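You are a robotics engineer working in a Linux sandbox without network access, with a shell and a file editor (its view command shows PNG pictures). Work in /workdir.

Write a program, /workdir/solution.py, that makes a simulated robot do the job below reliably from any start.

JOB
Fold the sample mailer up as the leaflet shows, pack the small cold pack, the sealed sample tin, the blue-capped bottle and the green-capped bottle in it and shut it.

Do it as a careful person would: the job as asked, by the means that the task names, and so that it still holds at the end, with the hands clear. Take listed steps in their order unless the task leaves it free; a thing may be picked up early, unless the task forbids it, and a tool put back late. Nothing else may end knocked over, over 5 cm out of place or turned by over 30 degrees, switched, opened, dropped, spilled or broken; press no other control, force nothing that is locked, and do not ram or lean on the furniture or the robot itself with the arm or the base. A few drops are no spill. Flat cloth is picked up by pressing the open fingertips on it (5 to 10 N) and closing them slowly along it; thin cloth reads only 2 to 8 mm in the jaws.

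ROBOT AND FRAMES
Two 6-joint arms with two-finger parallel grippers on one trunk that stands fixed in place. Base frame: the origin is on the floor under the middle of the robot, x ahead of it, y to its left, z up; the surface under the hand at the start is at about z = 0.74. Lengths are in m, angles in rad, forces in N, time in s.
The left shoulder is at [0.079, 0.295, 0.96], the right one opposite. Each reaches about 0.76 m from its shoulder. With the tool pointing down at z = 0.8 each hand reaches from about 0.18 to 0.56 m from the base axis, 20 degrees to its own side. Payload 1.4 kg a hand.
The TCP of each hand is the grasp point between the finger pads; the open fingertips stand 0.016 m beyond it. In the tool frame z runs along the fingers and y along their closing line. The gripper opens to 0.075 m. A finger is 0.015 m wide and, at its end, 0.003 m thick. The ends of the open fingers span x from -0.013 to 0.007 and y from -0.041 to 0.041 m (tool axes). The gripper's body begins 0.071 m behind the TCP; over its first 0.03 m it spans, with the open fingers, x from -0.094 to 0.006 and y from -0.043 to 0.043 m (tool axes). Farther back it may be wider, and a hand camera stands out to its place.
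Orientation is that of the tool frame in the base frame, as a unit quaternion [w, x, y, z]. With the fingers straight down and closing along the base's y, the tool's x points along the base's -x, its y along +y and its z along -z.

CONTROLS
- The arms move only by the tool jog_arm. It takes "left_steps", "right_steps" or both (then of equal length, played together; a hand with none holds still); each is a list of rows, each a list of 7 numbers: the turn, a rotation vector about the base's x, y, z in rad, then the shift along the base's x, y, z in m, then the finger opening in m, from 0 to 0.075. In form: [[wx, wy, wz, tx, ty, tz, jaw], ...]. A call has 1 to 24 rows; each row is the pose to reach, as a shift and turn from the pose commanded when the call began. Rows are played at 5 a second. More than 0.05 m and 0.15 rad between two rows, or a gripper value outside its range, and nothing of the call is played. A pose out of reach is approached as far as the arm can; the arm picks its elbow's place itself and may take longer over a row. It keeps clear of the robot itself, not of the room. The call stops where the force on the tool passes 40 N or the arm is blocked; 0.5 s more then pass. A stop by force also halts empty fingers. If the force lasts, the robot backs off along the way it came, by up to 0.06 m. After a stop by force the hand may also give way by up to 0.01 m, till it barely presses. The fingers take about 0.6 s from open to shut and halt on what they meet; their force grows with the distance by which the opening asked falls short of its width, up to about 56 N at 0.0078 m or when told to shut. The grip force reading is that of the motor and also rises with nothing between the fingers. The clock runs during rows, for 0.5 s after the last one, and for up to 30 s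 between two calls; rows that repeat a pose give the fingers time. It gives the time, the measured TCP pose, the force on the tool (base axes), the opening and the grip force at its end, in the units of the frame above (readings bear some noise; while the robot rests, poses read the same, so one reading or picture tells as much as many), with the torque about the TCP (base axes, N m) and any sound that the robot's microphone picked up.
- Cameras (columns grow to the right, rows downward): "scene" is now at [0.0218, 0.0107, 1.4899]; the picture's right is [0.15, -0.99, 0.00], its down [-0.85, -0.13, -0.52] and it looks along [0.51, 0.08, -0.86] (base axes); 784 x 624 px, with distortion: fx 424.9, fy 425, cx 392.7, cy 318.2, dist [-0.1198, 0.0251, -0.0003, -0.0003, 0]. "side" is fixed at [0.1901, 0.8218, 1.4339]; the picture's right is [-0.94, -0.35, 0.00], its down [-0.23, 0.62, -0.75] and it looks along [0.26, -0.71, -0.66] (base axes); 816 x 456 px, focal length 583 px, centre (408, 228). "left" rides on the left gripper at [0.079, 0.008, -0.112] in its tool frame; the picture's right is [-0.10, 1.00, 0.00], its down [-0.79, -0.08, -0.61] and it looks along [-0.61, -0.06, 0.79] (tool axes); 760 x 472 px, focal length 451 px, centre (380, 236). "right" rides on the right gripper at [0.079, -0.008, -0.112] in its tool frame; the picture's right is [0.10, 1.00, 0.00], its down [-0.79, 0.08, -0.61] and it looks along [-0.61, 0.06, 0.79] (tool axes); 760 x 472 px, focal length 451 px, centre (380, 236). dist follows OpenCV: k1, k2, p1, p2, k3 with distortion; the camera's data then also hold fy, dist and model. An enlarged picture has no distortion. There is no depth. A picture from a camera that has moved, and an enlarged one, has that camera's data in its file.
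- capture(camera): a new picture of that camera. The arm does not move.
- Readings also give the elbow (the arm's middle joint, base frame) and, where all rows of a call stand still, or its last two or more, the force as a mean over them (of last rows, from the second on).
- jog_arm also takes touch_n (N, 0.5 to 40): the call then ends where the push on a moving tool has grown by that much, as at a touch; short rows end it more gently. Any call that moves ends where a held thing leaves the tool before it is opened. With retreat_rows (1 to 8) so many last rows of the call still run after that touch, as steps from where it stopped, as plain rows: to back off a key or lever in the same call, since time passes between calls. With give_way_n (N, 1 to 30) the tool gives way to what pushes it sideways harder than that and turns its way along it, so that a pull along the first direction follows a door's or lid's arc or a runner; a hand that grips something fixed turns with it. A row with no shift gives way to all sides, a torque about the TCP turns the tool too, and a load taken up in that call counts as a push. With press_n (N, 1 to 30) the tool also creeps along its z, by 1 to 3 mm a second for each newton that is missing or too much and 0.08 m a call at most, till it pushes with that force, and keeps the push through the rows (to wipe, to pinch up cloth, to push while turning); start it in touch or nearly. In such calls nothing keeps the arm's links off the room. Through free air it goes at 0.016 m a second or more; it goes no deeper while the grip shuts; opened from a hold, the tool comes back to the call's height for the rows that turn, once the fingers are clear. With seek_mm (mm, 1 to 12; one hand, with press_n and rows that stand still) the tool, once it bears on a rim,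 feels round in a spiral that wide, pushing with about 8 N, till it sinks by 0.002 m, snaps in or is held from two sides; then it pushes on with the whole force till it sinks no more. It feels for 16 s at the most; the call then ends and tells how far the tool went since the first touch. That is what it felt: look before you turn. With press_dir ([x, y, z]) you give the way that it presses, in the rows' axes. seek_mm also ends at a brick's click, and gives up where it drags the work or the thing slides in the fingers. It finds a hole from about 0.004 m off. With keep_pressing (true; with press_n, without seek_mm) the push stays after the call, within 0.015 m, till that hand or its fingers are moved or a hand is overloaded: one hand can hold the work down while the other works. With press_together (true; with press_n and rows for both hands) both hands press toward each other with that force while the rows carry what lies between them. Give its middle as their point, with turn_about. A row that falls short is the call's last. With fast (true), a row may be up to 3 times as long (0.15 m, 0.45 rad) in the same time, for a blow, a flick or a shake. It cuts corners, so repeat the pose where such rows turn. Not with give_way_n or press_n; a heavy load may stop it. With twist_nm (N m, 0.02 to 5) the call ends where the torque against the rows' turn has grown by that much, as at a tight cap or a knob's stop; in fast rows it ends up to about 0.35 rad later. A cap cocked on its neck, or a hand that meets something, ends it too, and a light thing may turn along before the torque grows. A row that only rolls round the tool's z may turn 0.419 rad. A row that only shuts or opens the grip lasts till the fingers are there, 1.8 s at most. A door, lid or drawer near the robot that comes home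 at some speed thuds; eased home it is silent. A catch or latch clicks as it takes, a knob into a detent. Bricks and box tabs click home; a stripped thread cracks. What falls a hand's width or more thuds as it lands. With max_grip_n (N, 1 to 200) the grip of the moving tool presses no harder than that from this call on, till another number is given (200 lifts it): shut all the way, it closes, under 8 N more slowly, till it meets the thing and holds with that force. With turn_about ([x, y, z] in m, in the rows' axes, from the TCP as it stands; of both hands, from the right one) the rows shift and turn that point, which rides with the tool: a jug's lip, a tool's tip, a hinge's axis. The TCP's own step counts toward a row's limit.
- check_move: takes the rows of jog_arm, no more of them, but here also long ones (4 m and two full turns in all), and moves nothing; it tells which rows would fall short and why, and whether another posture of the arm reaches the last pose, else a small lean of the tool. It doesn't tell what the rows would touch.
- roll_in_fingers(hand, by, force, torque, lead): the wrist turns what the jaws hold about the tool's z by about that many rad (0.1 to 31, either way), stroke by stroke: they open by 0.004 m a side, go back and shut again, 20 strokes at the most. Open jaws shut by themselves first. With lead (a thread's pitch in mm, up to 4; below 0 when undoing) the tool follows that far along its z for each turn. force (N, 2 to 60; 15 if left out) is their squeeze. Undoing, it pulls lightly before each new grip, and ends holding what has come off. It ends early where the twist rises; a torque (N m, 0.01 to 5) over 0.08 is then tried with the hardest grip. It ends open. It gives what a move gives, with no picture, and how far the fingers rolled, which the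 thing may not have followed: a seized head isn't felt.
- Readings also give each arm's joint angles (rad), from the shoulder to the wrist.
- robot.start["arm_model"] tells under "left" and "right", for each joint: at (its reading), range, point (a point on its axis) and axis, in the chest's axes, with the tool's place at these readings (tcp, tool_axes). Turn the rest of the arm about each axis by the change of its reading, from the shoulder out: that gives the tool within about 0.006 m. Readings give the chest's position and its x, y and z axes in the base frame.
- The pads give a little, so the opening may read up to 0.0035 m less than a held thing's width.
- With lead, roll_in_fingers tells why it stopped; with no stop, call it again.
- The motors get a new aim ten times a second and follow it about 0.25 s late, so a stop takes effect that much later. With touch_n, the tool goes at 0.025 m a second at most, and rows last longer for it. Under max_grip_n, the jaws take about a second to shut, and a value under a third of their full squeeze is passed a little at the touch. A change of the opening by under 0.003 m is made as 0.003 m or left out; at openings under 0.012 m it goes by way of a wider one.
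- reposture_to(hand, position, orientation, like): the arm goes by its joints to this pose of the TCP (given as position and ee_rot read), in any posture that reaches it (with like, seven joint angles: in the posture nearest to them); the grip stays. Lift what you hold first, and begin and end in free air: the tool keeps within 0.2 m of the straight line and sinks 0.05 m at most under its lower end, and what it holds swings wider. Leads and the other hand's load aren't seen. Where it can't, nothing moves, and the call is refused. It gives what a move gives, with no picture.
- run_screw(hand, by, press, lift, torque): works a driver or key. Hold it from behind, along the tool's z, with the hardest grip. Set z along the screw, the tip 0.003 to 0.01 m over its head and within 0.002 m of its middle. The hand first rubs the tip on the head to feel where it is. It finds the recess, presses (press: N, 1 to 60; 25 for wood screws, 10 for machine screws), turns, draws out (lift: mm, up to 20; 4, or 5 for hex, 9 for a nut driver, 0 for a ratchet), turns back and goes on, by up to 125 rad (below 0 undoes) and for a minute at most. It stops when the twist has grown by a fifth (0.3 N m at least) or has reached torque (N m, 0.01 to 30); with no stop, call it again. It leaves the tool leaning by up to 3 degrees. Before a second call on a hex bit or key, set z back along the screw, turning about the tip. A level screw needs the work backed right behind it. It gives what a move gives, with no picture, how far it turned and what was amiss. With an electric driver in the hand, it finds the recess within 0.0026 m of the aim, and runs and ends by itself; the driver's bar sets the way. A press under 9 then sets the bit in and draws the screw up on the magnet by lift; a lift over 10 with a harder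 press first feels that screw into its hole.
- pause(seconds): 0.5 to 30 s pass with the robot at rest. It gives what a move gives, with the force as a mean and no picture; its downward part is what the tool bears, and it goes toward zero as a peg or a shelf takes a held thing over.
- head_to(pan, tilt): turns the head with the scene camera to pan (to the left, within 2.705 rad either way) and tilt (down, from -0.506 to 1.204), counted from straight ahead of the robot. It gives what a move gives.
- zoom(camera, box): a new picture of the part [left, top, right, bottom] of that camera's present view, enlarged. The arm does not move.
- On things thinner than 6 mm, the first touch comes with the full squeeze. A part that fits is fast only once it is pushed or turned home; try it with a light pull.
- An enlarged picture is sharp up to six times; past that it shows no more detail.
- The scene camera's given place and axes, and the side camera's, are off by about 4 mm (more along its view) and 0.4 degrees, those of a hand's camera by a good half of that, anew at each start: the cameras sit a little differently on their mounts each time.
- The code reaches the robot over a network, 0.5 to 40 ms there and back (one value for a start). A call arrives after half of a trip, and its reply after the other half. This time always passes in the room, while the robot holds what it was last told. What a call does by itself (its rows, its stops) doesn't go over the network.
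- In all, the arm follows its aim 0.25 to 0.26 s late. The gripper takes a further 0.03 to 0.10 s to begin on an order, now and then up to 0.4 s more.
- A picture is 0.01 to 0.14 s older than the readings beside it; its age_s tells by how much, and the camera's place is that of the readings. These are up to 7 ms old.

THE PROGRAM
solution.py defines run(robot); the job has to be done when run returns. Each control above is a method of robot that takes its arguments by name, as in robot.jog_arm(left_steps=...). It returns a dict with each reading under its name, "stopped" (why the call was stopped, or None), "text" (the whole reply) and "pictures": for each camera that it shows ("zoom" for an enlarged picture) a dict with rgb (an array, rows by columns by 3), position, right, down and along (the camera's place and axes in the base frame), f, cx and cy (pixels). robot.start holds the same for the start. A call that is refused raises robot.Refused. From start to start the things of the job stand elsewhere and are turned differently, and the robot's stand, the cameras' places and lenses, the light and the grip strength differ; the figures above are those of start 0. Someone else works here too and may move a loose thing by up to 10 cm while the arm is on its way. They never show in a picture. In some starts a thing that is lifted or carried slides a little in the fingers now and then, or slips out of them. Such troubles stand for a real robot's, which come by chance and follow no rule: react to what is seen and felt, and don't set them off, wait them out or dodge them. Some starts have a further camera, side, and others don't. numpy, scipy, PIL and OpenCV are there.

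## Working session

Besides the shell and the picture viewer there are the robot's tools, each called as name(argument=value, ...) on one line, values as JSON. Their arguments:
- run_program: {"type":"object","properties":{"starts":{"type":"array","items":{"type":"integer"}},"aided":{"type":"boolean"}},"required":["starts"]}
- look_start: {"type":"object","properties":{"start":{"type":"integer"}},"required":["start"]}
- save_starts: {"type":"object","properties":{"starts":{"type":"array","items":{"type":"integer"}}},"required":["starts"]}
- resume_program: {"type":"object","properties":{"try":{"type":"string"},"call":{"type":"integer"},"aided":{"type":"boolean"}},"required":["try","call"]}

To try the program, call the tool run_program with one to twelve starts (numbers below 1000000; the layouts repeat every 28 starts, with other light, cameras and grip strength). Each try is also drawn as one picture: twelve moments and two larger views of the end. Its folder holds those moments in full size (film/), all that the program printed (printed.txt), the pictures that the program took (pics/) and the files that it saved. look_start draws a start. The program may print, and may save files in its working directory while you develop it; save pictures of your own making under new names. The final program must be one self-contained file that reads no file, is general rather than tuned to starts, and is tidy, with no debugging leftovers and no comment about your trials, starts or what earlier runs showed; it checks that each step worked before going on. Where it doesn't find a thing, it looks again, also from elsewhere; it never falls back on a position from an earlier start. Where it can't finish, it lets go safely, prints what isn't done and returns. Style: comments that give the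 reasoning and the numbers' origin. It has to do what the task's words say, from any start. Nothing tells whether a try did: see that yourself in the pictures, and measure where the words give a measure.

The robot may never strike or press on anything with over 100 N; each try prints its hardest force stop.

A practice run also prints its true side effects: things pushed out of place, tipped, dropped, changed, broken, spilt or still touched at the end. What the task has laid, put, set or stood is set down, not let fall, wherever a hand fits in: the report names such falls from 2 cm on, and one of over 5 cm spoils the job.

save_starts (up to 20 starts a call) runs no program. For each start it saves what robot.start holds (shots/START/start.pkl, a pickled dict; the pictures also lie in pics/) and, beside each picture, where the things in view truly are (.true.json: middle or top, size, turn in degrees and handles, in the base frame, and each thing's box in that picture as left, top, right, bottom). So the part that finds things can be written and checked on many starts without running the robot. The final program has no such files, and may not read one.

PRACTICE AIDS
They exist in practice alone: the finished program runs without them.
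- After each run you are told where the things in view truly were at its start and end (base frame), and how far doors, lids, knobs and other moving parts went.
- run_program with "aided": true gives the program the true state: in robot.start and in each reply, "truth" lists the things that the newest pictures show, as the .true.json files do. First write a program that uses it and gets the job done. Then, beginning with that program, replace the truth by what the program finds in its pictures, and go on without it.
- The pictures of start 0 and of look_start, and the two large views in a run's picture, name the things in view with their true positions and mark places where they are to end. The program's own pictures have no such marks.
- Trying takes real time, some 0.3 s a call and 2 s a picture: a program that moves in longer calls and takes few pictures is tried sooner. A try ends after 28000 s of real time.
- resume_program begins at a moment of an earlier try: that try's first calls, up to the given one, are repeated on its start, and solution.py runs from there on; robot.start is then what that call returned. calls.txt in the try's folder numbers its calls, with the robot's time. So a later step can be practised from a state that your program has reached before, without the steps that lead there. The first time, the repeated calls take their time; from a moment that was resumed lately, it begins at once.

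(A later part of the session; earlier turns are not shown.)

View /tmp/m.png

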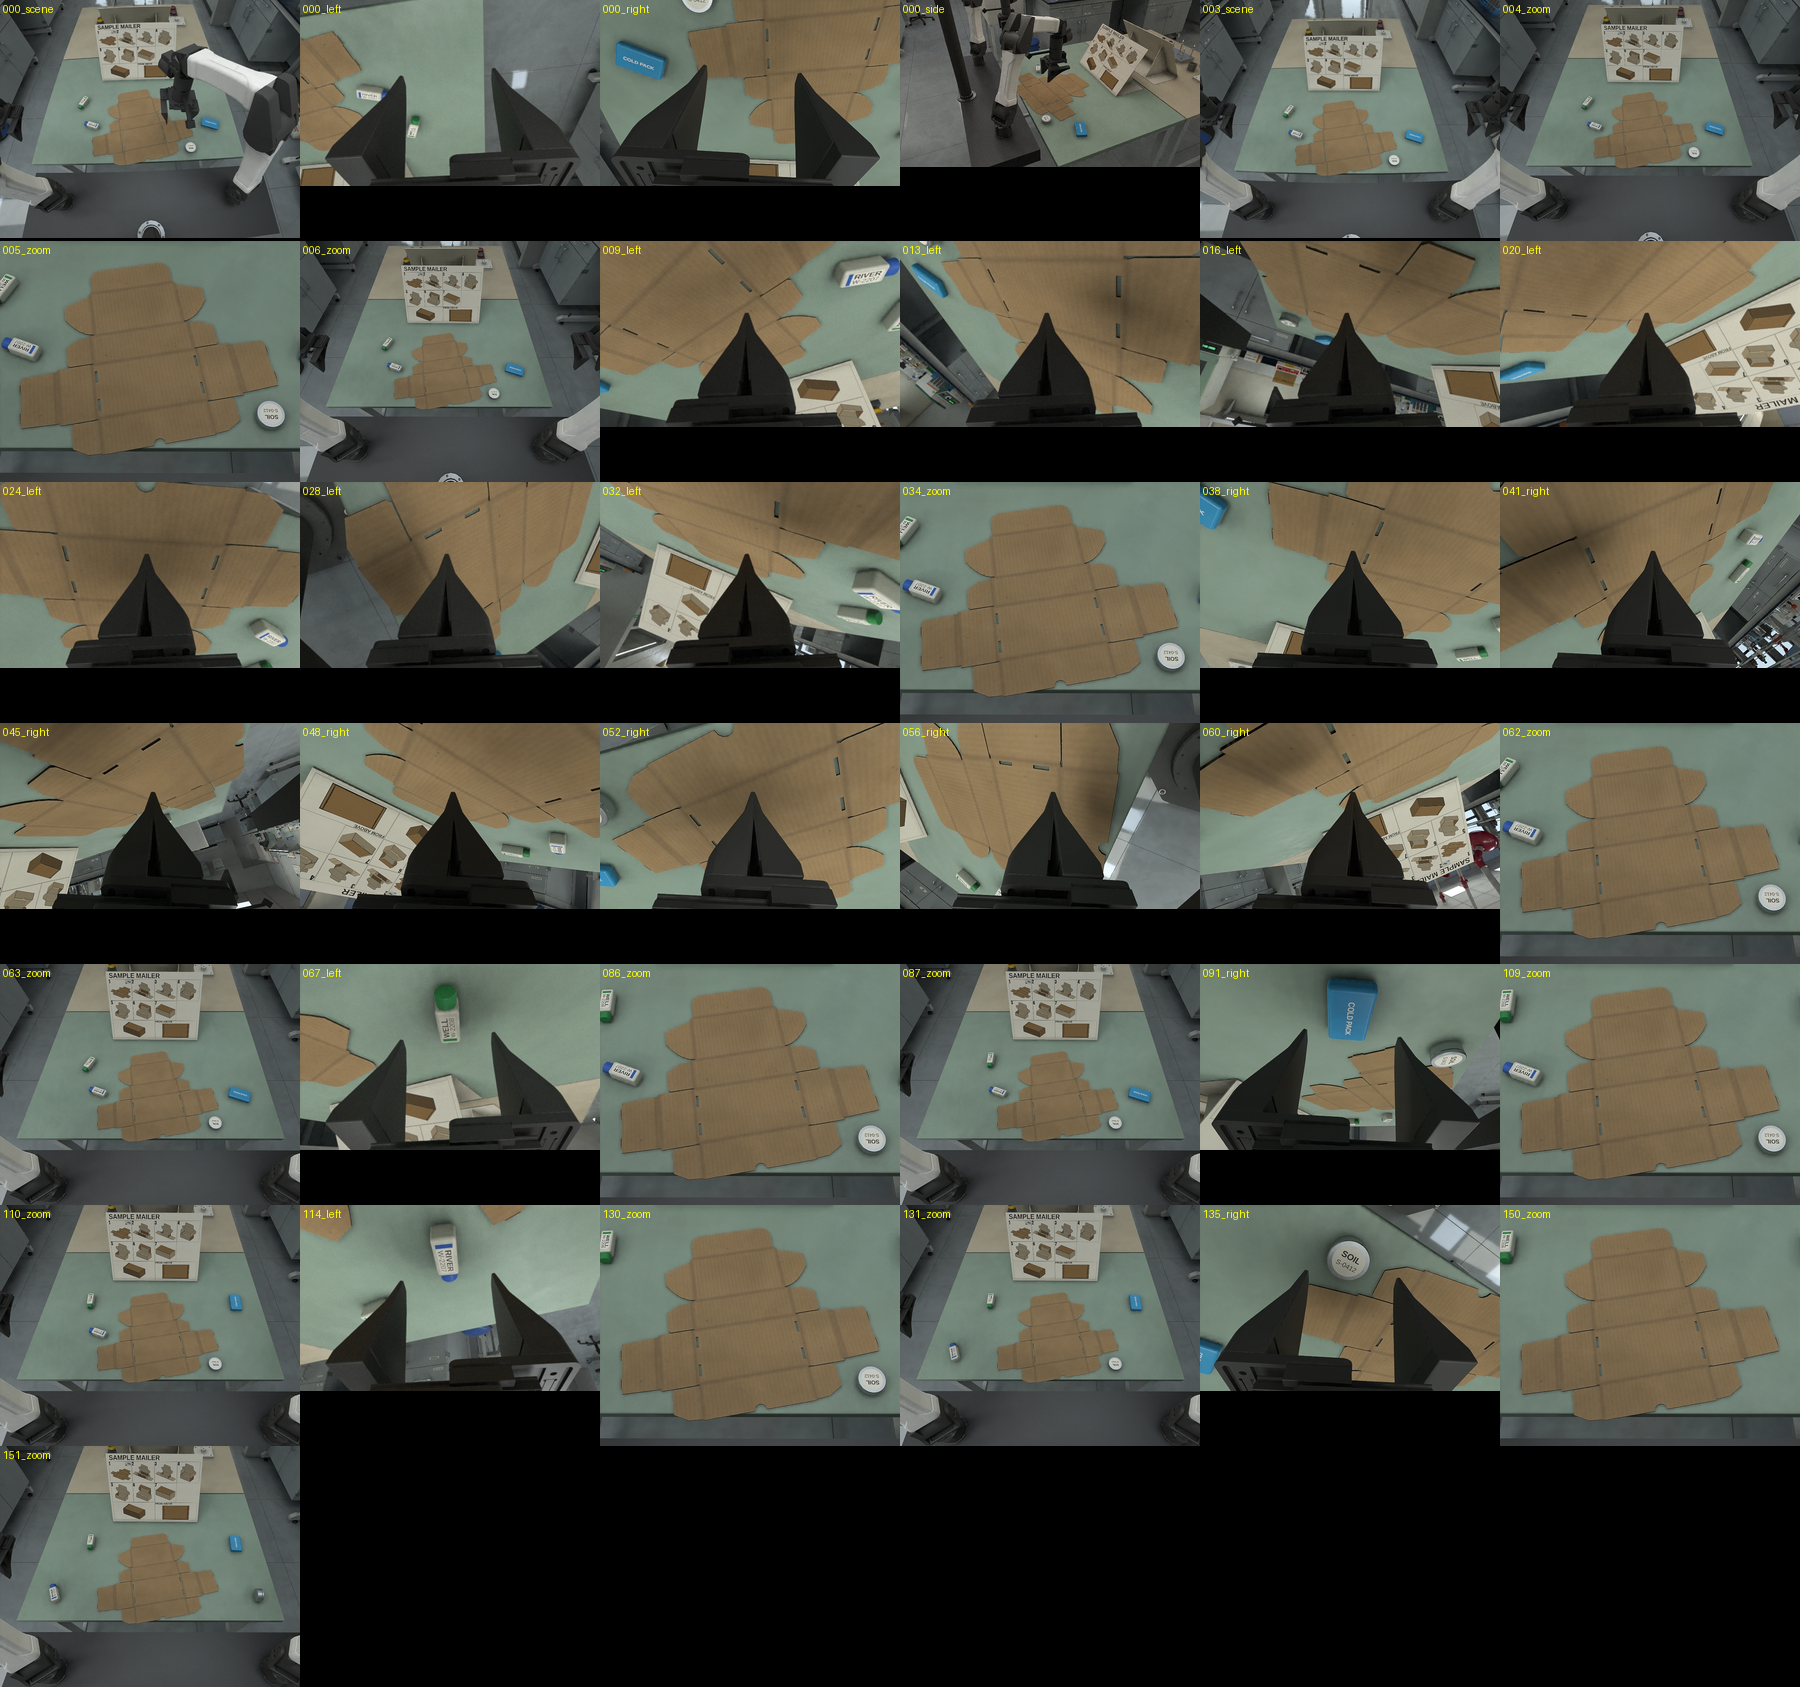

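```bash
cd /workdir
cat dev/see.py
```

```text
# ---------------------------------------------------------------------------------------------------------- pictures

# The hues of the things, as (log red/green, log blue/green) less that of the table's green mat: taking the mat for
# the reference removes the camera's colour cast and the shadows.
HUES = {'card': (0.29, -0.22), 'white': (0.13, 0.045), 'cyan': (-0.62, 0.35), 'blue': (-0.35, 0.63),
        'green': (-0.62, -0.41)}
# A map of all that the arms can reach of the table, and what a cell may show in place of the mat.
CELL = 0.0025
GRID = np.dstack(np.meshgrid(np.arange(0.16, 0.9, CELL), np.arange(-0.64, 0.64, CELL), indexing='ij'))
MAT, PAPER, BROWN, FLOOR = 0, 1, -1, 2


class View:
    """A picture with its camera; c is the camera's place, R its axes (right, down, along)."""

    def __init__(self, pic):
        self.rgb = pic['rgb']
        self.c = np.array(pic['position'], float)
        self.R = orthonormal(np.array([pic['right'], pic['down'], pic['along']], float).T)
        self.f = np.array([pic['f'], pic.get('fy', pic['f'])])
        self.centre = np.array([pic['cx'], pic['cy']])
        self.dist = np.array(pic['dist'] if pic.get('dist') is not None else [0.0] * 5)

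    def project(self, P, c=None, R=None):
        d = (np.asarray(P) - (self.c if c is None else c)) @ (self.R if R is None else R)
        u = d[..., :2] / np.maximum(d[..., 2:], 1e-3)
        if self.dist.any():
            # The tangential terms are worth under 0.2 px and are left out.
            r = np.minimum((u * u).sum(-1, keepdims=True), 2.5)
            u = u * (1 + r * (self.dist[0] + r * (self.dist[1] + r * self.dist[4])))
        return u * self.f + self.centre

    @staticmethod
    def sample(image, uv, border=0):
        uv = (uv - 0.5).astype(np.float32)
        return cv2.remap(image, uv[..., 0], uv[..., 1], cv2.INTER_LINEAR, borderValue=border)


class Picture(View):
    """A view without distortion, with maps (0 to 1) of where it shows the mat and each of the hues."""

    def __init__(self, pic):
        super().__init__(pic)
        f = cv2.GaussianBlur(self.rgb.astype(np.float32), (0, 0), 0.8) + 3
        red, green, blue = f.transpose(2, 0, 1)
        # The mat is the greenest of the large surfaces; its red is 0.88 of its green.
        tint = (2 * green - red - blue) * (np.abs(red / green - 0.88) < 0.16)
        tone = np.log(f / np.median(f[tint >= min(0.7 * np.percentile(tint, 96), tint.max())], 0))
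        self.light = tone[..., 1]
        hue = tone[..., ::2] - self.light[..., None]
        self.blue = hue[..., 1] - hue[..., 0]
        strength, angle = np.hypot(hue[..., 0], hue[..., 1]), np.arctan2(hue[..., 1], hue[..., 0])
        # What is less than half as bright as the mat is no shadow on it but a black part of the robot.
        self.maps = {'mat': np.clip(2.5 - strength / 0.035, 0, 1) * np.clip((self.light + 0.85) / 0.2, 0, 1)}
        for name, (a, b) in HUES.items():
            # A pixel counts half at about half the hue's strength (an edge pixel) or this many degrees off it.
            half, spread = {'card': (0.18, 28), 'white': (0.07, 45)}.get(name, (0.25, 20))
            off = np.degrees(np.abs((angle - np.arctan2(b, a) + np.pi) % (2 * np.pi) - np.pi))
            share = np.clip(strength / half - 0.5, 0, 1) * np.clip(3.5 - 3 * off / spread, 0, 1)
            self.maps[name] = share.astype(np.float32)
        self.maps['white'] *= np.clip((self.light + 0.6) / 0.2, 0, 1) * (strength < 0.3)

    def from_above(self, image, z):
        """An image of this view's size, laid on the grid as if it showed a level plane at the height z."""
        return self.sample(image, self.project(np.dstack([GRID, np.full(GRID.shape[:2], z)])))

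    def behind(self, backdrop):
        """For each pixel, what the backdrop holds where its ray meets the table's plane."""
        v, u = np.indices(self.light.shape, np.float32)
        rays = np.dstack([(u - self.centre[0]) / self.f[0], (v - self.centre[1]) / self.f[1], np.ones_like(u)])
        rays = rays @ self.R.T
        hits = self.c[:2] + rays[..., :2] * (TABLE - self.c[2]) / np.minimum(rays[..., 2:], -1e-3)
        cells = cell_of(hits).clip(-1, 1000).astype(np.float32)
        return cv2.remap(backdrop, cells[..., 1], cells[..., 0], cv2.INTER_NEAREST, borderValue=BROWN)

    def card_evidence(self, backdrop):
        """1 where the picture shows card, -1 where it shows the backdrop, 0 where an arm may hide either."""
        behind, card = self.behind(backdrop), self.maps['card']
        on_table = card * (behind != BROWN) - self.maps['mat'] - self.maps['white'] * (behind == PAPER)
        return np.where(behind == FLOOR, 2 * card - 1, on_table)

    def cover(self, evidence, solids):
        """The sum of the evidence under the outlines of these convex solids, and their mask."""
        mask = np.zeros(evidence.shape, np.uint8)
        for corners in solids:
            uv = np.round(16 * (self.project(corners) - 0.5).clip(-900, 1800)).astype(np.int32)
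            cv2.fillConvexPoly(mask, cv2.convexHull(uv), 1, shift=4)
        return cv2.mean(evidence, mask)[0] * cv2.countNonZero(mask), mask


def cell_of(points):
    return (points[..., :2] - GRID[0, 0]) / CELL


def paint(mask, polygons, yaw, cell, value=1):
    """Fill polygons (mm), turned by yaw, around a cell of the grid."""
    for polygon in polygons:
        P = np.array(polygon, float) @ rz(yaw)[:2, :2].T / 1000 / CELL + cell
        cv2.fillPoly(mask, [np.round(16 * P[:, ::-1]).astype(np.int32)], value, shift=4)
    return mask


def stencil(polygons, yaw, size):
    return paint(np.zeros((size, size), np.uint8), polygons, yaw, size // 2).astype(np.float32)


def mean_under(image, mask):
    return cv2.filter2D(image, -1, mask / mask.sum(), borderType=cv2.BORDER_CONSTANT)


def clearance(free):
    """For each cell of the grid, its distance from the nearest cell that is not free."""
    return cv2.distanceTransform(free.astype(np.uint8), cv2.DIST_L2, 5) * CELL


def find_table(picture):
    """The x of the table's front edge, and the y of its right and left edges."""
    mat = picture.from_above(picture.maps['mat'] * (picture.light > -0.3), TABLE) > 0.5
    x, y = GRID[mat.sum(1) * CELL > 0.2, 0, 0], GRID[0, mat.sum(0) * CELL > 0.1, 1]
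    if len(x) == 0 or len(y) == 0:
        raise Failed('the table was not found')
    return x.min(), (y.min(), y.max())


def find_backdrop(picture, box, edge, sides):
    """On the grid, what shows behind the job: the mat, the floor, the leaflet's paper, or something brown."""
    white, card = (picture.from_above(picture.maps[hue], TABLE) > 0.5 for hue in ('white', 'card'))
    x, y = GRID[..., 0], GRID[..., 1]
    # Nearer than x = 0.205 the robot's own stand hides the floor.
    floor = (x > 0.205) & ((x < edge + 0.005) | (y < sides[0] + 0.005) | (y > sides[1] - 0.005))
    backdrop = np.where(floor, FLOOR, MAT).astype(np.float32)
    # The leaflet is the only white thing over 0.25 m wide on the table, which is 0.6 m deep.
    beyond = x >= edge + 0.59
    paper = white & (x > edge + 0.2) & ~beyond & (y > sides[0] + 0.03) & (y < sides[1] - 0.03)
    _, labels, stats, _ = cv2.connectedComponentsWithStats(paper.astype(np.uint8))
    for k, (_, _, width, _, _) in enumerate(stats):
        if k and width * CELL > 0.25:
            cv2.fillConvexPoly(backdrop, cv2.convexHull(cv2.findNonZero((labels == k).astype(np.uint8))), PAPER)
    # Brown over 2 cm away from the blank (the leaflet's drawings, its stand) says nothing about the mailer's outline.
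    blank = paint(np.zeros(white.shape, np.uint8), BLANK, box.yaw, cell_of(box.origin))
    clutter = card & (cv2.dilate(blank, np.ones((17, 17))) == 0)
    backdrop[(cv2.dilate(clutter.astype(np.uint8), np.ones((5, 5))) > 0) | beyond] = BROWN
    return backdrop


# ------------------------------------------------------------------------------------------------ the things to pack

class Item:
    """A thing to pack; its x runs along it, toward a bottle's cap.

    size: length, width, height; parts: (hue, outline, heights); berth: the y in the mailer at which it is lowered,
    the y at which it is set down, and how much higher the fingers stay there to clear its neighbour (all in mm).
    """

    def __init__(self, name, size, parts, berth):
        self.name, self.parts, self.berth = name, parts, berth
        length, self.width, self.height = np.array(size) / 1000
        self.round = length == self.width
        self.grip_z = 0.45 * self.height    # the fingertips go just below the middle
        self.centre, self.yaw = None, 0
        self.source = None                  # the pose at which it was last taken
        self.balked = []                    # the grasps in which the arm has been stopped

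    def solids(self, x, y, yaw):
        return [np.array([(*p, z) for p in outline for z in heights]) @ rz(yaw).T / 1000 + [x, y, TABLE]
                for _, outline, heights in self.parts]

    def hues(self, picture, backdrop):
        on_mat = picture.behind(backdrop) == MAT
        return [picture.maps[hue] * on_mat for hue, _, _ in self.parts]

    def find(self, picture, backdrop, others):
        """Search the table, away from the others, for a patch of the thing's hues and size with none around it."""
        tops = [picture.from_above(hue, TABLE + 0.8 * self.height) for hue in self.hues(picture, backdrop)]
        own = np.clip(sum(tops), 0, 1)
        allowed = np.all([np.linalg.norm(GRID - other[:2], axis=-1) > 0.025 for other in others], 0)
        best = 0, None
        for yaw in range(0, 1 if self.round else 180 * len(self.parts), 15):
            masks = [stencil([outline], yaw, 61) for _, outline, _ in self.parts]
            ring = cv2.dilate(sum(masks), np.ones((17, 17))) - cv2.dilate(sum(masks), np.ones((11, 11)))
            shares = [mean_under(top, mask) for top, mask in zip(tops, masks)]
            score = (np.prod(shares, 0).clip(0) ** (1 / len(shares)) - 2 * mean_under(own, ring)) * allowed
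            if score.max() > best[0]:
                best = score.max(), [*GRID.reshape(-1, 2)[score.argmax()], yaw]
        print('  score', self.name, round(float(best[0]), 2))  #dev
        # A bottle's label takes up part of its white, so less is asked of it.
        return best[0] > (0.4 if len(self.parts) > 1 else 0.6) and self.fit(picture, backdrop, best[1])

    def fit(self, picture, backdrop, pose):
        """Move the thing's outline from this pose on to its hues; it is there if they outweigh mat and card in it."""
        evidence = np.clip(sum(self.hues(picture, backdrop)), 0, 1) - picture.maps['mat'] - picture.maps['card']
        total, pose = climb(lambda v: picture.cover(evidence, self.solids(*v))[0], pose,
                            [0.003, 0.003, 0 if self.round else 6], 4)
        print('  fill', self.name, round(total / max(picture.cover(evidence, self.solids(*pose))[1].sum(), 1), 2))  #dev
        if total <= 0.15 * picture.cover(evidence, self.solids(*pose))[1].sum():
            return False
        self.centre, self.yaw = np.array([*pose[:2], TABLE]), pose[2]
        return True


def things_to_pack():
    """In the order of the job. They lie in one row on the floor: bottle, cold pack, tin, bottle.

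    The row is 162 mm long, which leaves the lid's wings 13 mm at each side wall. A thing is lowered with a finger's
    room beside it and then moved up to its neighbour; the finger between tin and cold pack shifts the pack by 5 mm.
    """
    def bottle(hue):
        return [('white', rectangle(-37, 22, 12.5), (1, 25)), (hue, rectangle(22, 37, 9.5), (3.5, 22.5))]
    return [Item('cold pack', (85, 50, 18), [('cyan', rectangle(-42, 42, 24.5), (1, 17))], (-24, -24, 0)),
            Item('sample tin', (50, 50, 22), [('white', circle(24), (22,))], (35, 29, 0)),
            Item('blue-capped bottle', (74, 26, 26), bottle('blue'), (-73, -68, 6)),
            Item('green-capped bottle', (74, 26, 26), bottle('green'), (73, 68, 10))]
```

```bash
cd /workdir; sed -n 1,470p dev/job.py
```

```text
# ----------------------------------------------------------------------------------------------------------- the job

PARK = np.array([0.3, 0.48, 0.96])      # where the left hand waits, out of the head's view of the mailer
# The poses from which a hand looks at the blank: x, y, z from its middle, and the leans out and back and the roll.
# They span the poses that the folding needs.
SIGHTS = [(-0.03, 0.12, 0.10, 0, 15, 20), (-0.04, 0.06, 0.07, 35, 10, 0), (0, 0.12, 0.07, 40, 0, 60),
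          (0.02, 0.04, 0.08, 10, 35, 40), (-0.07, 0, 0.07, 0, 0, -20), (-0.06, 0.1, 0.07, 0, 30, 90),
          (0.02, 0.1, 0.06, 20, 40, -10)]
# How far a grasping hand leans back: as it fits into the mailer, and as it only serves to fetch a thing.
PACKING_LEANS, FETCHING_LEANS = (22, 30, 14), (6, -2, -10, -18, 38, 46, 54)
# A fingertip drags the blank by the middle of a panel; under the large base, the table's friction would win.
DRAG_POINTS = np.array([(x, s * y, 2) for x, y in ((0, 135), (87, 122), (-87, 122), (175, 115), (175, 45), (250, 55),
                                                   (-87, 55), (87, 55)) for s in (1, -1)])
# The blank's balance point and, after it, the corners that stand out most.
EXTREMES = np.array([(55, 0, 2)] + [(x, s * y, 2) for x, y in ((284, 70), (198, 148), (48, 238), (-48, 238),
                                                               (-117, 135)) for s in (1, -1)])
# The front and back walls are pushed up along this y: the front wall has a notch in its middle.
WALL_Y = -30


def crease_force(angle, rest, r):
    """The force that holds a wall at this angle from r mm off its crease, if it would stay at rest by itself.

    A crease of that length takes 5 N mm a degree; it springs back by 13 degrees and 0.35 of its bend at the most.
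    """
    return np.clip(angle - rest, 0, 13 + 0.35 * angle) * 5 / r


class Job:
    def __init__(self, robot):
        self.rig, self.box, self.items = Rig(robot), Mailer(), things_to_pack()
        self.head, self.head_shift, self.head_turn = None, np.zeros(3), np.eye(3)
        self.edge = self.sides = self.leaflet = self.backdrop = None    # the table and what stands on it
        self.across = self.home = None      # where the mailer lies for its first two walls, and for all the rest
        self.holder = self.held = None      # the arm that holds the front wall, and how the mailer lies in it

    def steps(self):
        left, right = self.rig.arms
        return [('find the blank', self.survey),
                ('calibrate the left arm', partial(self.calibrate, left)),
                ('calibrate the right arm', partial(self.calibrate, right)),
                ('make room', self.make_room),
                ('turn the blank', self.turn_blank),
                ('keep the room clear', self.make_room),
                ('lift the edges', self.lift_edges),
                ('raise the back wall', self.back_wall),
                ('raise the front wall', self.front_wall),
                ('set the mailer square', self.square_up),
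                ('fold the right back ear', partial(self.ear, right, 'back')),
                ('fold the right front ear', partial(self.ear, right, 'front')),
                ('fold the left back ear', partial(self.ear, left, 'back')),
                ('fold the left front ear', partial(self.ear, left, 'front')),
                ('lock the side walls', self.side_walls),
                *((f'pack the {item.name}', partial(self.pack, item)) for item in self.items),
                ('bend the flap', self.flap),
                ('bend the left wing', partial(self.wing, left)),
                ('bend the right wing', partial(self.wing, right)),
                ('shut the lid', self.shut)]

    # ------------------------------------------------------------------------------------------ doing and checking

    def repeat(self, done, go, tries, panels=()):
        """Have a go, look (at these panels too), and so on till done; gives whether it is."""
        for _ in range(tries):
            if done():
                return True
            try:
                go()
            except Stopped:
                print('RETREAT')  #dev
                self.retreat()
            self.look(*panels)
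        return done()

    def until(self, done, go, complaint, tries=5, panels=()):
        if not self.repeat(done, go, tries, panels):
            raise Failed(complaint)

    def park(self, *arms):
        arms = arms or self.rig.arms
        for arm in arms:
            arm.bias[:] = 0
        self.rig.move({arm: [(PARK * [1, arm.side, 1], DOWN)] for arm in arms}, speed=0.22)
        for arm in arms:
            if arm.unsure:
                self.rig.reposture(arm)

    def retreat(self):
        """From wherever the hands are: let go safely, and park."""
        self.holder = None
        for arm in self.rig.arms:
            for _ in range(3):
                with suppress(Stopped):
                    self.withdraw(arm)
                    break

    def withdraw(self, arm):
        rig, load = self.rig, arm.load
        arm.bias[:], arm.load = 0, None
        if isinstance(load, Item) and arm.holds(load):
            # What is still in the fingers goes back to where it came from: up, out past the lid's wing, and down.
            arm.load, (x, y, _) = load, arm.pose()[0]
            aside = arm.side * max(arm.side * y, 0.2)
            rig.move({arm: [(np.array([x, y, TABLE + 0.12]),), (np.array([x, aside, TABLE + 0.12]),)]})
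            self.set_down(arm, load, *load.source)
        p, Q = arm.pose()
        if abs(p[1]) < 0.42 or p[2] < 0.9:
            # The opened fingers are drawn out along their length, and leave above the standing lid's reach.
            rig.go(arm, p, Q, np.clip(arm.width + 0.015, 0.02, 0.075), hold=2, max_grip_n=200)
            out = p - 0.08 * Q[:, 2]
            x, z = np.clip(out[0], 0.3, 0.38), TABLE + 0.26
            rig.move({arm: [(out,), (np.array([x, out[1], z]), lean(arm, 0, 35)), (np.array([x, 0.4 * arm.side, z]),)]},
                     speed=0.1)
        self.park(arm)

    # ----------------------------------------------------------------------------------------------------- looking

    def picture(self, points):
        """An enlarged picture from the head of the part of its view that holds these points."""
        uv, size = self.head.project(points), np.array(self.head.rgb.shape[1::-1])
        half = min(((np.ptp(uv, axis=0) + 40) / size).max(), 1) * size / 2
        middle = np.clip((uv.min(0) + uv.max(0)) / 2, half, size - half)
        picture = Picture(self.rig.zoom(np.r_[middle - half, middle + half].round().astype(int).tolist()))
        picture.c, picture.R = picture.c + self.head_shift, self.head_turn @ picture.R
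        return picture

    def hand_picture(self, arm):
        """A picture from the hand, with the camera's calibrated pose, and the camera's mount."""
        # A picture is older than its readings, so the hand rests first.
        self.rig.pause(0.5)
        picture = Picture(self.rig.capture(arm.name))
        mount = arm.mount(picture)
        picture.c, picture.R = arm.camera(mount, arm.q)
        return picture, mount

    def look(self, *panels):
        """Fit the mailer's place, and the angles of these panels and the loose ones, to a new picture."""
        box = self.box
        panels = list(dict.fromkeys(box.loose + list(panels)))
        origin, yaw, angles, fits = box.origin, box.yaw, box.angles, []
        # The mailer may have been moved by 10 cm: if it doesn't fit where it was left, it is sought to each side.
        for shift in ((0, 0, 0), (0.06, 0, 0), (-0.06, 0, 0), (0, 0.06, 0), (0, -0.06, 0)):
            box.origin, box.yaw, box.angles = origin + shift, yaw, dict(angles)
            for _ in range(3):
                before = box.origin
                picture = self.picture(np.concatenate(box.solids()))
                share = box.fit(picture, picture.card_evidence(self.backdrop), panels)
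                # If it has gone farther than this, part of it may have been outside the picture.
                if np.linalg.norm(box.origin - before) < 0.03:
                    break
            fits.append((share, box.origin, box.yaw, box.angles, picture))
            if share > 0.6:
                break
        share, box.origin, box.yaw, box.angles, picture = max(fits, key=lambda fit: fit[0])
        self.share = share  #dev
        if share < 0.35:
            raise Failed('the mailer is not seen any more')
        return picture

    def survey(self):
        """Find the blank, the table's edges and the leaflet, and choose where to work."""
        rig, box = self.rig, self.box
        self.park()
        corners = np.array([(x, y, TABLE) for x in (0.2, 0.85) for y in (-0.58, 0.58)])
        for pan, tilt in ((0.0, 1.0), (0.3, 1.1), (-0.3, 0.9)):
            rig.call('head_to', pan=pan, tilt=tilt)
            self.head = View(rig.capture('scene'))
            picture = self.picture(corners)
            if box.find_flat(picture) > 0.6:
                break
        else:
            raise Failed('the flat mailer was not found')
        self.backdrop = find_backdrop(picture, box, *find_table(picture))
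        # The blank's known shape and height tell how the head's camera sits on its mount.
        picture = self.look()
        c, R = locate_camera(picture, box, (6, 4, 3, 3))[:2]
        self.head_shift, self.head_turn = c - picture.c, R @ picture.R.T
        picture = self.picture(corners)
        self.edge, self.sides = find_table(picture)
        self.backdrop = find_backdrop(picture, box, self.edge, self.sides)
        self.leaflet = GRID[self.backdrop == PAPER][:, 0].min(initial=0.9)
        # The base stays on the table, and as near as it can to x = 0.41, where the hands can lean every way.
        self.across = np.array([max(0.38, self.edge + 0.06), -0.01, TABLE])
        self.home = np.array([np.clip(self.edge + 0.08, 0.43, 0.46), 0, TABLE])
        print('head', self.head_shift * 1000, 'table', self.edge, self.sides, self.leaflet)  #dev

    def calibrate(self, arm):
        """The hand camera looks at the flat blank from several sides, which tells where the hand truly is."""
        rig, box, s = self.rig, self.box, arm.side
        seen_at = [box.origin, box.yaw]

        def go():
            seen_at[:] = box.origin, box.yaw
            arm.sights, arm.cal = [], 0 * arm.cal
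            x, y, _ = box.at(60, 0, 0)
            middle = np.array([np.clip(x - 0.06, 0.34, 0.44), 0.5 * y, TABLE])
            for x, y, z, out, back, yaw in SIGHTS:
                rig.go(arm, middle + [x, y * s, z], rx(-s * out) @ ry(-back) @ rz(-s * yaw) @ DOWN, 0, speed=0.2)
                picture, mount = self.hand_picture(arm)
                # 60 px are the 6 degrees and few mm by which the uncalibrated hand may be off.
                c, R, weight, fits = locate_camera(picture, box, (60, 40, 25, 12, 6, 4, 3))
                if fits:
                    arm.sights.append((arm.q, mount, c, R, weight))
                    arm.calibrate()
            self.park(arm)
        # The sights only count if nobody has moved the blank meanwhile.
        self.until(lambda: len(arm.sights) >= 4 and box.lies_at(*seen_at, 0.004, 1.5), go,
                   f'the {arm.name} hand camera does not see the blank')

    def views(self):
        """Pictures of the table: from the head, then from the hands for what an arm or the lid may hide."""
        yield self.picture(np.array([(x, y, TABLE) for x in (self.edge, 0.8) for y in self.sides]))
        for (y, z, back), arm in itertools.product(((0.48, 0.96, 0), (0.3, 0.92, -12)), self.rig.arms):
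            self.rig.go(arm, np.array([0.3, y * arm.side, z]), lean(arm, 0, back))
            picture = self.hand_picture(arm)[0]
            self.park(arm)
            yield picture

    def find_items(self, items):
        def others(item):
            return [other.centre for other in self.items if other is not item and other.centre is not None]
        # The bottles come first: their caps tell them from the tin, which is as white as they are.
        missing = items[::-1]
        for picture in self.views():
            missing = [item for item in missing if not item.find(picture, self.backdrop, others(item))]
            if not missing:
                return
        raise Failed(f'the {missing[0].name} was not found')

    # ------------------------------------------------------------------------------------- taking and setting down

    def hand_for(self, item):
        return self.rig.left if item.centre[1] >= 0 else self.rig.right

    def plan_grasp(self, arm, item, leans):
        """The handiest grasp across the thing that the arm reaches (position, rotation, lean), or None."""
        p = item.centre + item.grip_z * UP
        bearing = arm.bearing(p)
        options = []
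        # The jaws square up a thing that lies askew between them: a bottle by 40 degrees, a wide thing by 20.
        most = 40 if item.width < 0.03 else 20
        for flip, askew in itertools.product((0, 180), range(-most, most + 1, 10)):
            turn = askew if item.round else (item.yaw + flip + askew - bearing + 180) % 360 - 180
            # The wrist rolls by 118 degrees either way.
            for back, out in itertools.product(leans if abs(turn) < 112 else (), (0, -8 * np.sign(turn))):
                Q = rz(bearing + turn) @ rx(out) @ ry(-back) @ DOWN
                cost = abs(askew) / 10 + abs(back - PACKING_LEANS[0]) / 10 + abs(out) / 5 + abs(turn) / 60
                # A grasp within 15 degrees of one that the arm has been stopped in comes last.
                options.append((cost + 10 * sum(np.linalg.norm(Q - bad) < 0.35 for bad in item.balked), Q, back))
        options.sort(key=lambda option: option[0])
        return next(((p, Q, back) for _, Q, back in options if arm.can_grasp(p, Q)), None)

    def pick(self, item):
        """Take the thing up; the hand camera has the last word on where it is. Gives the arm and its lean."""
        rig, arm, leans = self.rig, self.hand_for(item), PACKING_LEANS + FETCHING_LEANS
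        plan = self.plan_grasp(arm, item, leans)
        if not plan:
            raise Failed(f'the {item.name} is out of reach')
        try:
            for _ in range(4):
                p, Q, _ = plan
                hover, expected = p + Q @ HOVER + 0.012 * UP, item.centre
                rig.move({arm: [(hover + 0.04 * UP, Q, 0.075), (hover,)]})
                seen = item.fit(self.hand_picture(arm)[0], self.backdrop, [*item.centre[:2], item.yaw])
                plan = seen and self.plan_grasp(arm, item, leans)
                print('  found', item.name, (item.centre - expected) * 1000, round(item.yaw), plan and (round(np.degrees(np.arctan2(-plan[1][0, 1], plan[1][1, 1]))), plan[2]))  #dev
                if not plan or np.linalg.norm(item.centre - expected) <= 0.02:
                    break
            if plan:
                p, Q, back = plan
                rig.move({arm: [(p + 0.05 * UP, Q), (p + 0.028 * UP,)]})
                rig.settle(arm, within=0.003)
                rig.go(arm, p, speed=0.03)
                rig.settle(arm)
        except Stopped:
            item.balked.append(Q)
            raise
        if not plan:
            raise Stopped(f'the {item.name} is not where it was')
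        rig.grip(arm, 8, force=20)
        print('  picked', arm.width, (arm.pose()[0] - p) * 1000)  #dev
        if not arm.holds(item):
            raise Stopped(f'the {item.name} was missed')
        arm.load, item.source = item, (p, Q)
        rig.go(arm, p + 0.04 * UP)
        return arm, back

    def set_down(self, arm, item, p, Q):
        rig = self.rig
        rig.move({arm: [(p + 0.04 * UP, Q), (p + 0.012 * UP,)]})
        rig.settle(arm, within=0.003)
        rig.go(arm, p + 0.001 * UP, speed=0.015, hold=1)
        arm.load, item.centre = None, p - item.grip_z * UP
        rig.go(arm, jaw=min(item.width + 0.02, 0.075), hold=3)
        rig.go(arm, p + 0.07 * UP)

    def room(self):
        """For each cell of the grid, its distance from all that the mailer and the low hands will sweep."""
        box, shares = self.box, np.linspace(0, 1, 16)
        sides = [panel[3] for name, panel in PANELS.items() if name.endswith(('outer wall', 'inner wall'))]
        swept = [(BLANK, box.origin + t * (self.across - box.origin), box.yaw + t * (90 - box.yaw)) for t in shares]
        swept += [(sides, self.across + t * (self.home - self.across), 90 - 90 * t) for t in shares]
        # The lanes of the hands that go under the front wall and the flap, and later under the side walls.
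        swept += [([rectangle(-245, 400, 65)], self.across + [0.075, 0, 0], 90),
                  ([rectangle(-360, 360, 62)], self.home + [0.025, 0, 0], 90)]
        free = np.ones(GRID.shape[:2], np.uint8)
        for polygons, origin, yaw in swept:
            paint(free, polygons, yaw, cell_of(origin), 0)
        return clearance(free)

    def set_aside(self, arm, item, back):
        """Put the held thing down at the nearest place that is out of the way and easy to take it from again."""
        x, y, reach = GRID[..., 0], GRID[..., 1], arm.distance(GRID)
        margins = [self.room() - 0.06, clearance(~np.isin(self.backdrop, (PAPER, BROWN))) - 0.1,
                   x - self.edge - 0.05, y - self.sides[0] - 0.04, self.sides[1] - 0.04 - y,
                   # A hand that leans back reaches farther out and less far in.
                   reach - 0.2 - 0.004 * back, 0.47 + 0.0035 * min(back, 22) - reach,
                   x - 0.335, 0.5 - np.abs(y), arm.side * y]
        margins += [np.linalg.norm(GRID - each.centre[:2], axis=-1) - 0.09 for each in self.items if each is not item]
        score = np.minimum(np.min(margins, 0), 0.005) - 0.02 * np.linalg.norm(GRID - item.centre[:2], axis=-1)
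        for k in np.argsort(-score.ravel())[:3000:15]:
            p = np.r_[GRID.reshape(-1, 2)[k], TABLE + item.grip_z]
            now, later = (rz(arm.bearing(p)) @ ry(-a) @ DOWN for a in (back, 14 if p[0] < 0.4 else 30))
            if arm.can_grasp(p, now) and arm.can_grasp(p, later):
                print('aside', item.name, p, np.min(margins, 0).ravel()[k].round(3))  #dev
                self.set_down(arm, item, p, now)
                return
        raise Failed(f'there is no place for the {item.name}')

    def make_room(self):
        """What lies in the way, or where no grasp that fits into the mailer reaches it, is set aside."""
        awkward, put_at = [], {}

        def done():
            self.find_items(self.items)
            room = self.room()
            awkward.clear()
            for item in sorted(self.items, key=lambda item: -abs(item.centre[1])):
                cells = cell_of(np.concatenate(item.solids(*item.centre[:2], item.yaw)))
                rows, columns = np.clip(cells, 0, np.array(room.shape) - 1).astype(int).T
                clear = room[rows, columns].min() > 0.01 and self.plan_grasp(self.hand_for(item), item, PACKING_LEANS)
                # What still lies where it was put has the best place there is.
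                if not clear and np.linalg.norm(item.centre - put_at.get(item, 0)) > 0.025:
                    awkward.append(item)
            return not awkward

        def go():
            item = awkward[0]
            arm, back = self.pick(item)
            self.set_aside(arm, item, back)
            put_at[item] = item.centre
            self.park(arm)
        self.until(done, go, 'there is no room to fold the mailer', 12)

    # ---------------------------------------------------------------------------------------------- the flat blank

    def turn_blank(self):
        """The lid goes to the left: the front and back walls then fold along y, with a hand on either side."""
        box = self.box

        def go():
            # The soft arms fall short of a turn by some degrees, so they are aimed beyond it.
            self.drag(self.across, 90 + 4 * np.sign(90 - box.yaw))
            self.park()
        self.look()
        for within, degrees, tries in ((0.02, 5, 8), (0.03, 10, 4)):
            if self.repeat(partial(box.lies_at, self.across, 90, within, degrees), go, tries):
                return
        raise Failed('the blank could not be turned')

    def plan_drag(self, origin, yaw):
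        """For as much of the way as one drag can go: each arm's fingertip track, and the blank's pose at its end.

        One point of the blank goes straight to its goal while the blank turns about it. A fingertip that pushes
        away from the robot lifts off, as the wrist is soft, so the tracks with the least of that are preferred.
        """
        box, best = self.box, (0, None, None)
        for share, lead in itertools.product((1, 0.8, 0.6, 0.45, 0.3, 0.2), DRAG_POINTS):
            first, last = box.at(*lead), origin + rz(yaw) @ lead / 1000
            yaws = np.linspace(box.yaw, box.yaw + share * (yaw - box.yaw), 7)
            leads = np.linspace(first, first + share * (last - first), 7)
            origins = [p - rz(a) @ lead / 1000 for p, a in zip(leads, yaws)]
            tracks, extremes = (np.array([p + points @ rz(a).T / 1000 for p, a in zip(origins, yaws)])
                                for points in (DRAG_POINTS, EXTREMES))
            # The blank neither tips over the table's edge nor touches the leaflet.
            balance, farthest = extremes[:, 0, 0], extremes[..., 0].max(1)
            if (balance.min() < min(balance[0], self.edge + 0.04) - 0.001
                    or farthest.max() > max(farthest[0], self.leaflet - 0.01) + 0.001):
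                continue
            # Each fingertip stays over the table and within its reach, and the hands stay 13 cm apart.
            x, y = tracks[..., 0], tracks[..., 1]
            left, right = ((x.min(0) > max(self.edge + 0.015, 0.26)) & (arm.distance(tracks).max(0) < 0.58)
                           & ((arm.side * y).min(0) > -0.1) for arm in self.rig.arms)
            apart = (y[:, :, None] - y[:, None] - 0.2 * np.abs(x[:, :, None] - x[:, None])).min(0)
            away = np.maximum(np.diff(x, axis=0), 0).sum(0)
            score = 1 + 0.3 * share + np.minimum(apart, 0.22) - 2 * np.maximum(away, away[:, None])
            score *= left[:, None] & right & (apart > 0.13)
            if score.max() > best[0]:
                pair = np.unravel_index(score.argmax(), score.shape)
                best = score.max(), dict(zip(self.rig.arms, (tracks[:, i] for i in pair))), (origins[-1], yaws[-1])
        if best[1] is None:
            raise Failed('the hands find no hold on the blank')
        self.planned = best[2]; print('drag', best[2])  #dev
        return best[1:]

    def drag(self, origin, yaw):
        """Two shut fingertips press on the blank with 6 N each and slide it along."""
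        rig, box, down = self.rig, self.box, -6 * UP
        tracks, (origin, yaw) = self.plan_drag(origin, yaw)
        # A hand reaches a far point only if it leans back.
        leans = {a: lean(a, 20, np.interp(a.distance(T).max(), [0.45, 0.61], [0, 32]), 60) for a, T in tracks.items()}
        rig.move({a: [(T[0] + 0.06 * UP, leans[a], 0), (T[0] + 0.008 * UP,)] for a, T in tracks.items()})
        rig.settle(*rig.arms, within=0.003)
        rig.move({a: [(T[0],), (None, None, None, down)] for a, T in tracks.items()}, speed=0.012, hold=1)
        paths = {}
        for a, T in tracks.items():
            # The table's friction takes about 5 N along the track.
            pull = 5 * unit(np.gradient(T, axis=0) + 1e-9) * min(1, np.linalg.norm(T[-1] - T[0]) / 0.01)
            pull[:, 0] = np.minimum(pull[:, 0], 1.5)
            paths[a] = [(p, None, None, down + force) for p, force in zip(T, pull)]
        rig.move(paths, speed=0.06, hold=1)
        # A fingertip that is to go away from the robot stays behind; it is aimed that much farther.
        lags = {a: (T[-1] - a.pose()[0])[0] for a, T in tracks.items()}
        late = {a: [(a.aim[0] + [lag + 0.006, 0, 0], None, None, a.push)] for a, lag in lags.items() if lag > 0.008}
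        if late:
            rig.move(late, speed=0.06, hold=1)
        ends = {a: a.pose()[0] for a in rig.arms}
        rig.move({a: [(p, None, None, down / 2), (p + 0.002 * UP,), (p + 0.06 * UP,)] for a, p in ends.items()})
        # The blank slips a little, so the next look begins two thirds of the way along.
        box.origin, box.yaw = (box.origin + 2 * origin) / 3, (box.yaw + 2 * yaw) / 3

    def lift_edges(self):
        """The front wall and the flap are bent until their edges stand high enough for a fingertip to go under."""
        rig, box = self.rig, self.box
        # Of the two sides of the notch, the one nearer to x = 0.41 leaves the wrist more room to turn.
        far = box.origin[0] > 0.405
        for arm, panel, edge, need in ((rig.right, 'front wall', (-119.3, 30 if far else -40), 14),
                                       (rig.left, 'flap', (284, 20 if far else -20), 17)):
            box.loose.append(panel)
            self.until(lambda: box.angles[panel] > need, partial(self.span_fold, arm, edge),
                       f'the {panel} could not be lifted', 7)

    def span_fold(self, arm, edge):
        """Bend a flat panel by the point edge of its free edge, with one open hand that spans its crease.

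        The inner fingertip presses the next panel down, the outer pad grips the edge, and the hand rolls 40 degrees
        about the inner fingertip. A grip of 12 N lifts the edge and does not buckle the card.
        """
        rig, box = self.rig, self.box
        away = np.sign(edge[0]) * box.R[:, 0]
        axis = np.cross(away, UP)
        # The outer fingertip stands on the table, 3 mm (2.4 degrees) lower than the inner one.
        Q0 = rot(axis * np.radians(-2.4)) @ facing(away, 0, 12)
        s = -np.sign(Q0[:, 1] @ away)

        def inner(Q, jaw):
            return Q @ [0.007, s * jaw / 2, 0]
        pivot = box.at(*edge, 2) - 0.0705 * away
        p = pivot - inner(Q0, 0.075)
        rig.move({arm: [(p + 0.06 * UP, Q0, 0.075), (p + 0.007 * UP,)]})
        rig.settle(arm)
        rig.move({arm: [(p,), (None, None, None, wrench(-10 * UP, inner(Q0, 0)))]}, speed=0.012, hold=1)
        rig.go(arm, pivot - inner(Q0, 0.0705), push=wrench(-18 * UP, inner(Q0, 0.03)))
        rig.grip(arm, 5, force=12)
        span, path = np.clip(arm.width, 0.066, 0.072), []
        print('  span', arm.width, end='')  #dev
        for turn in range(5, 41, 5):
            Q = rot(axis * np.radians(turn)) @ Q0
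```

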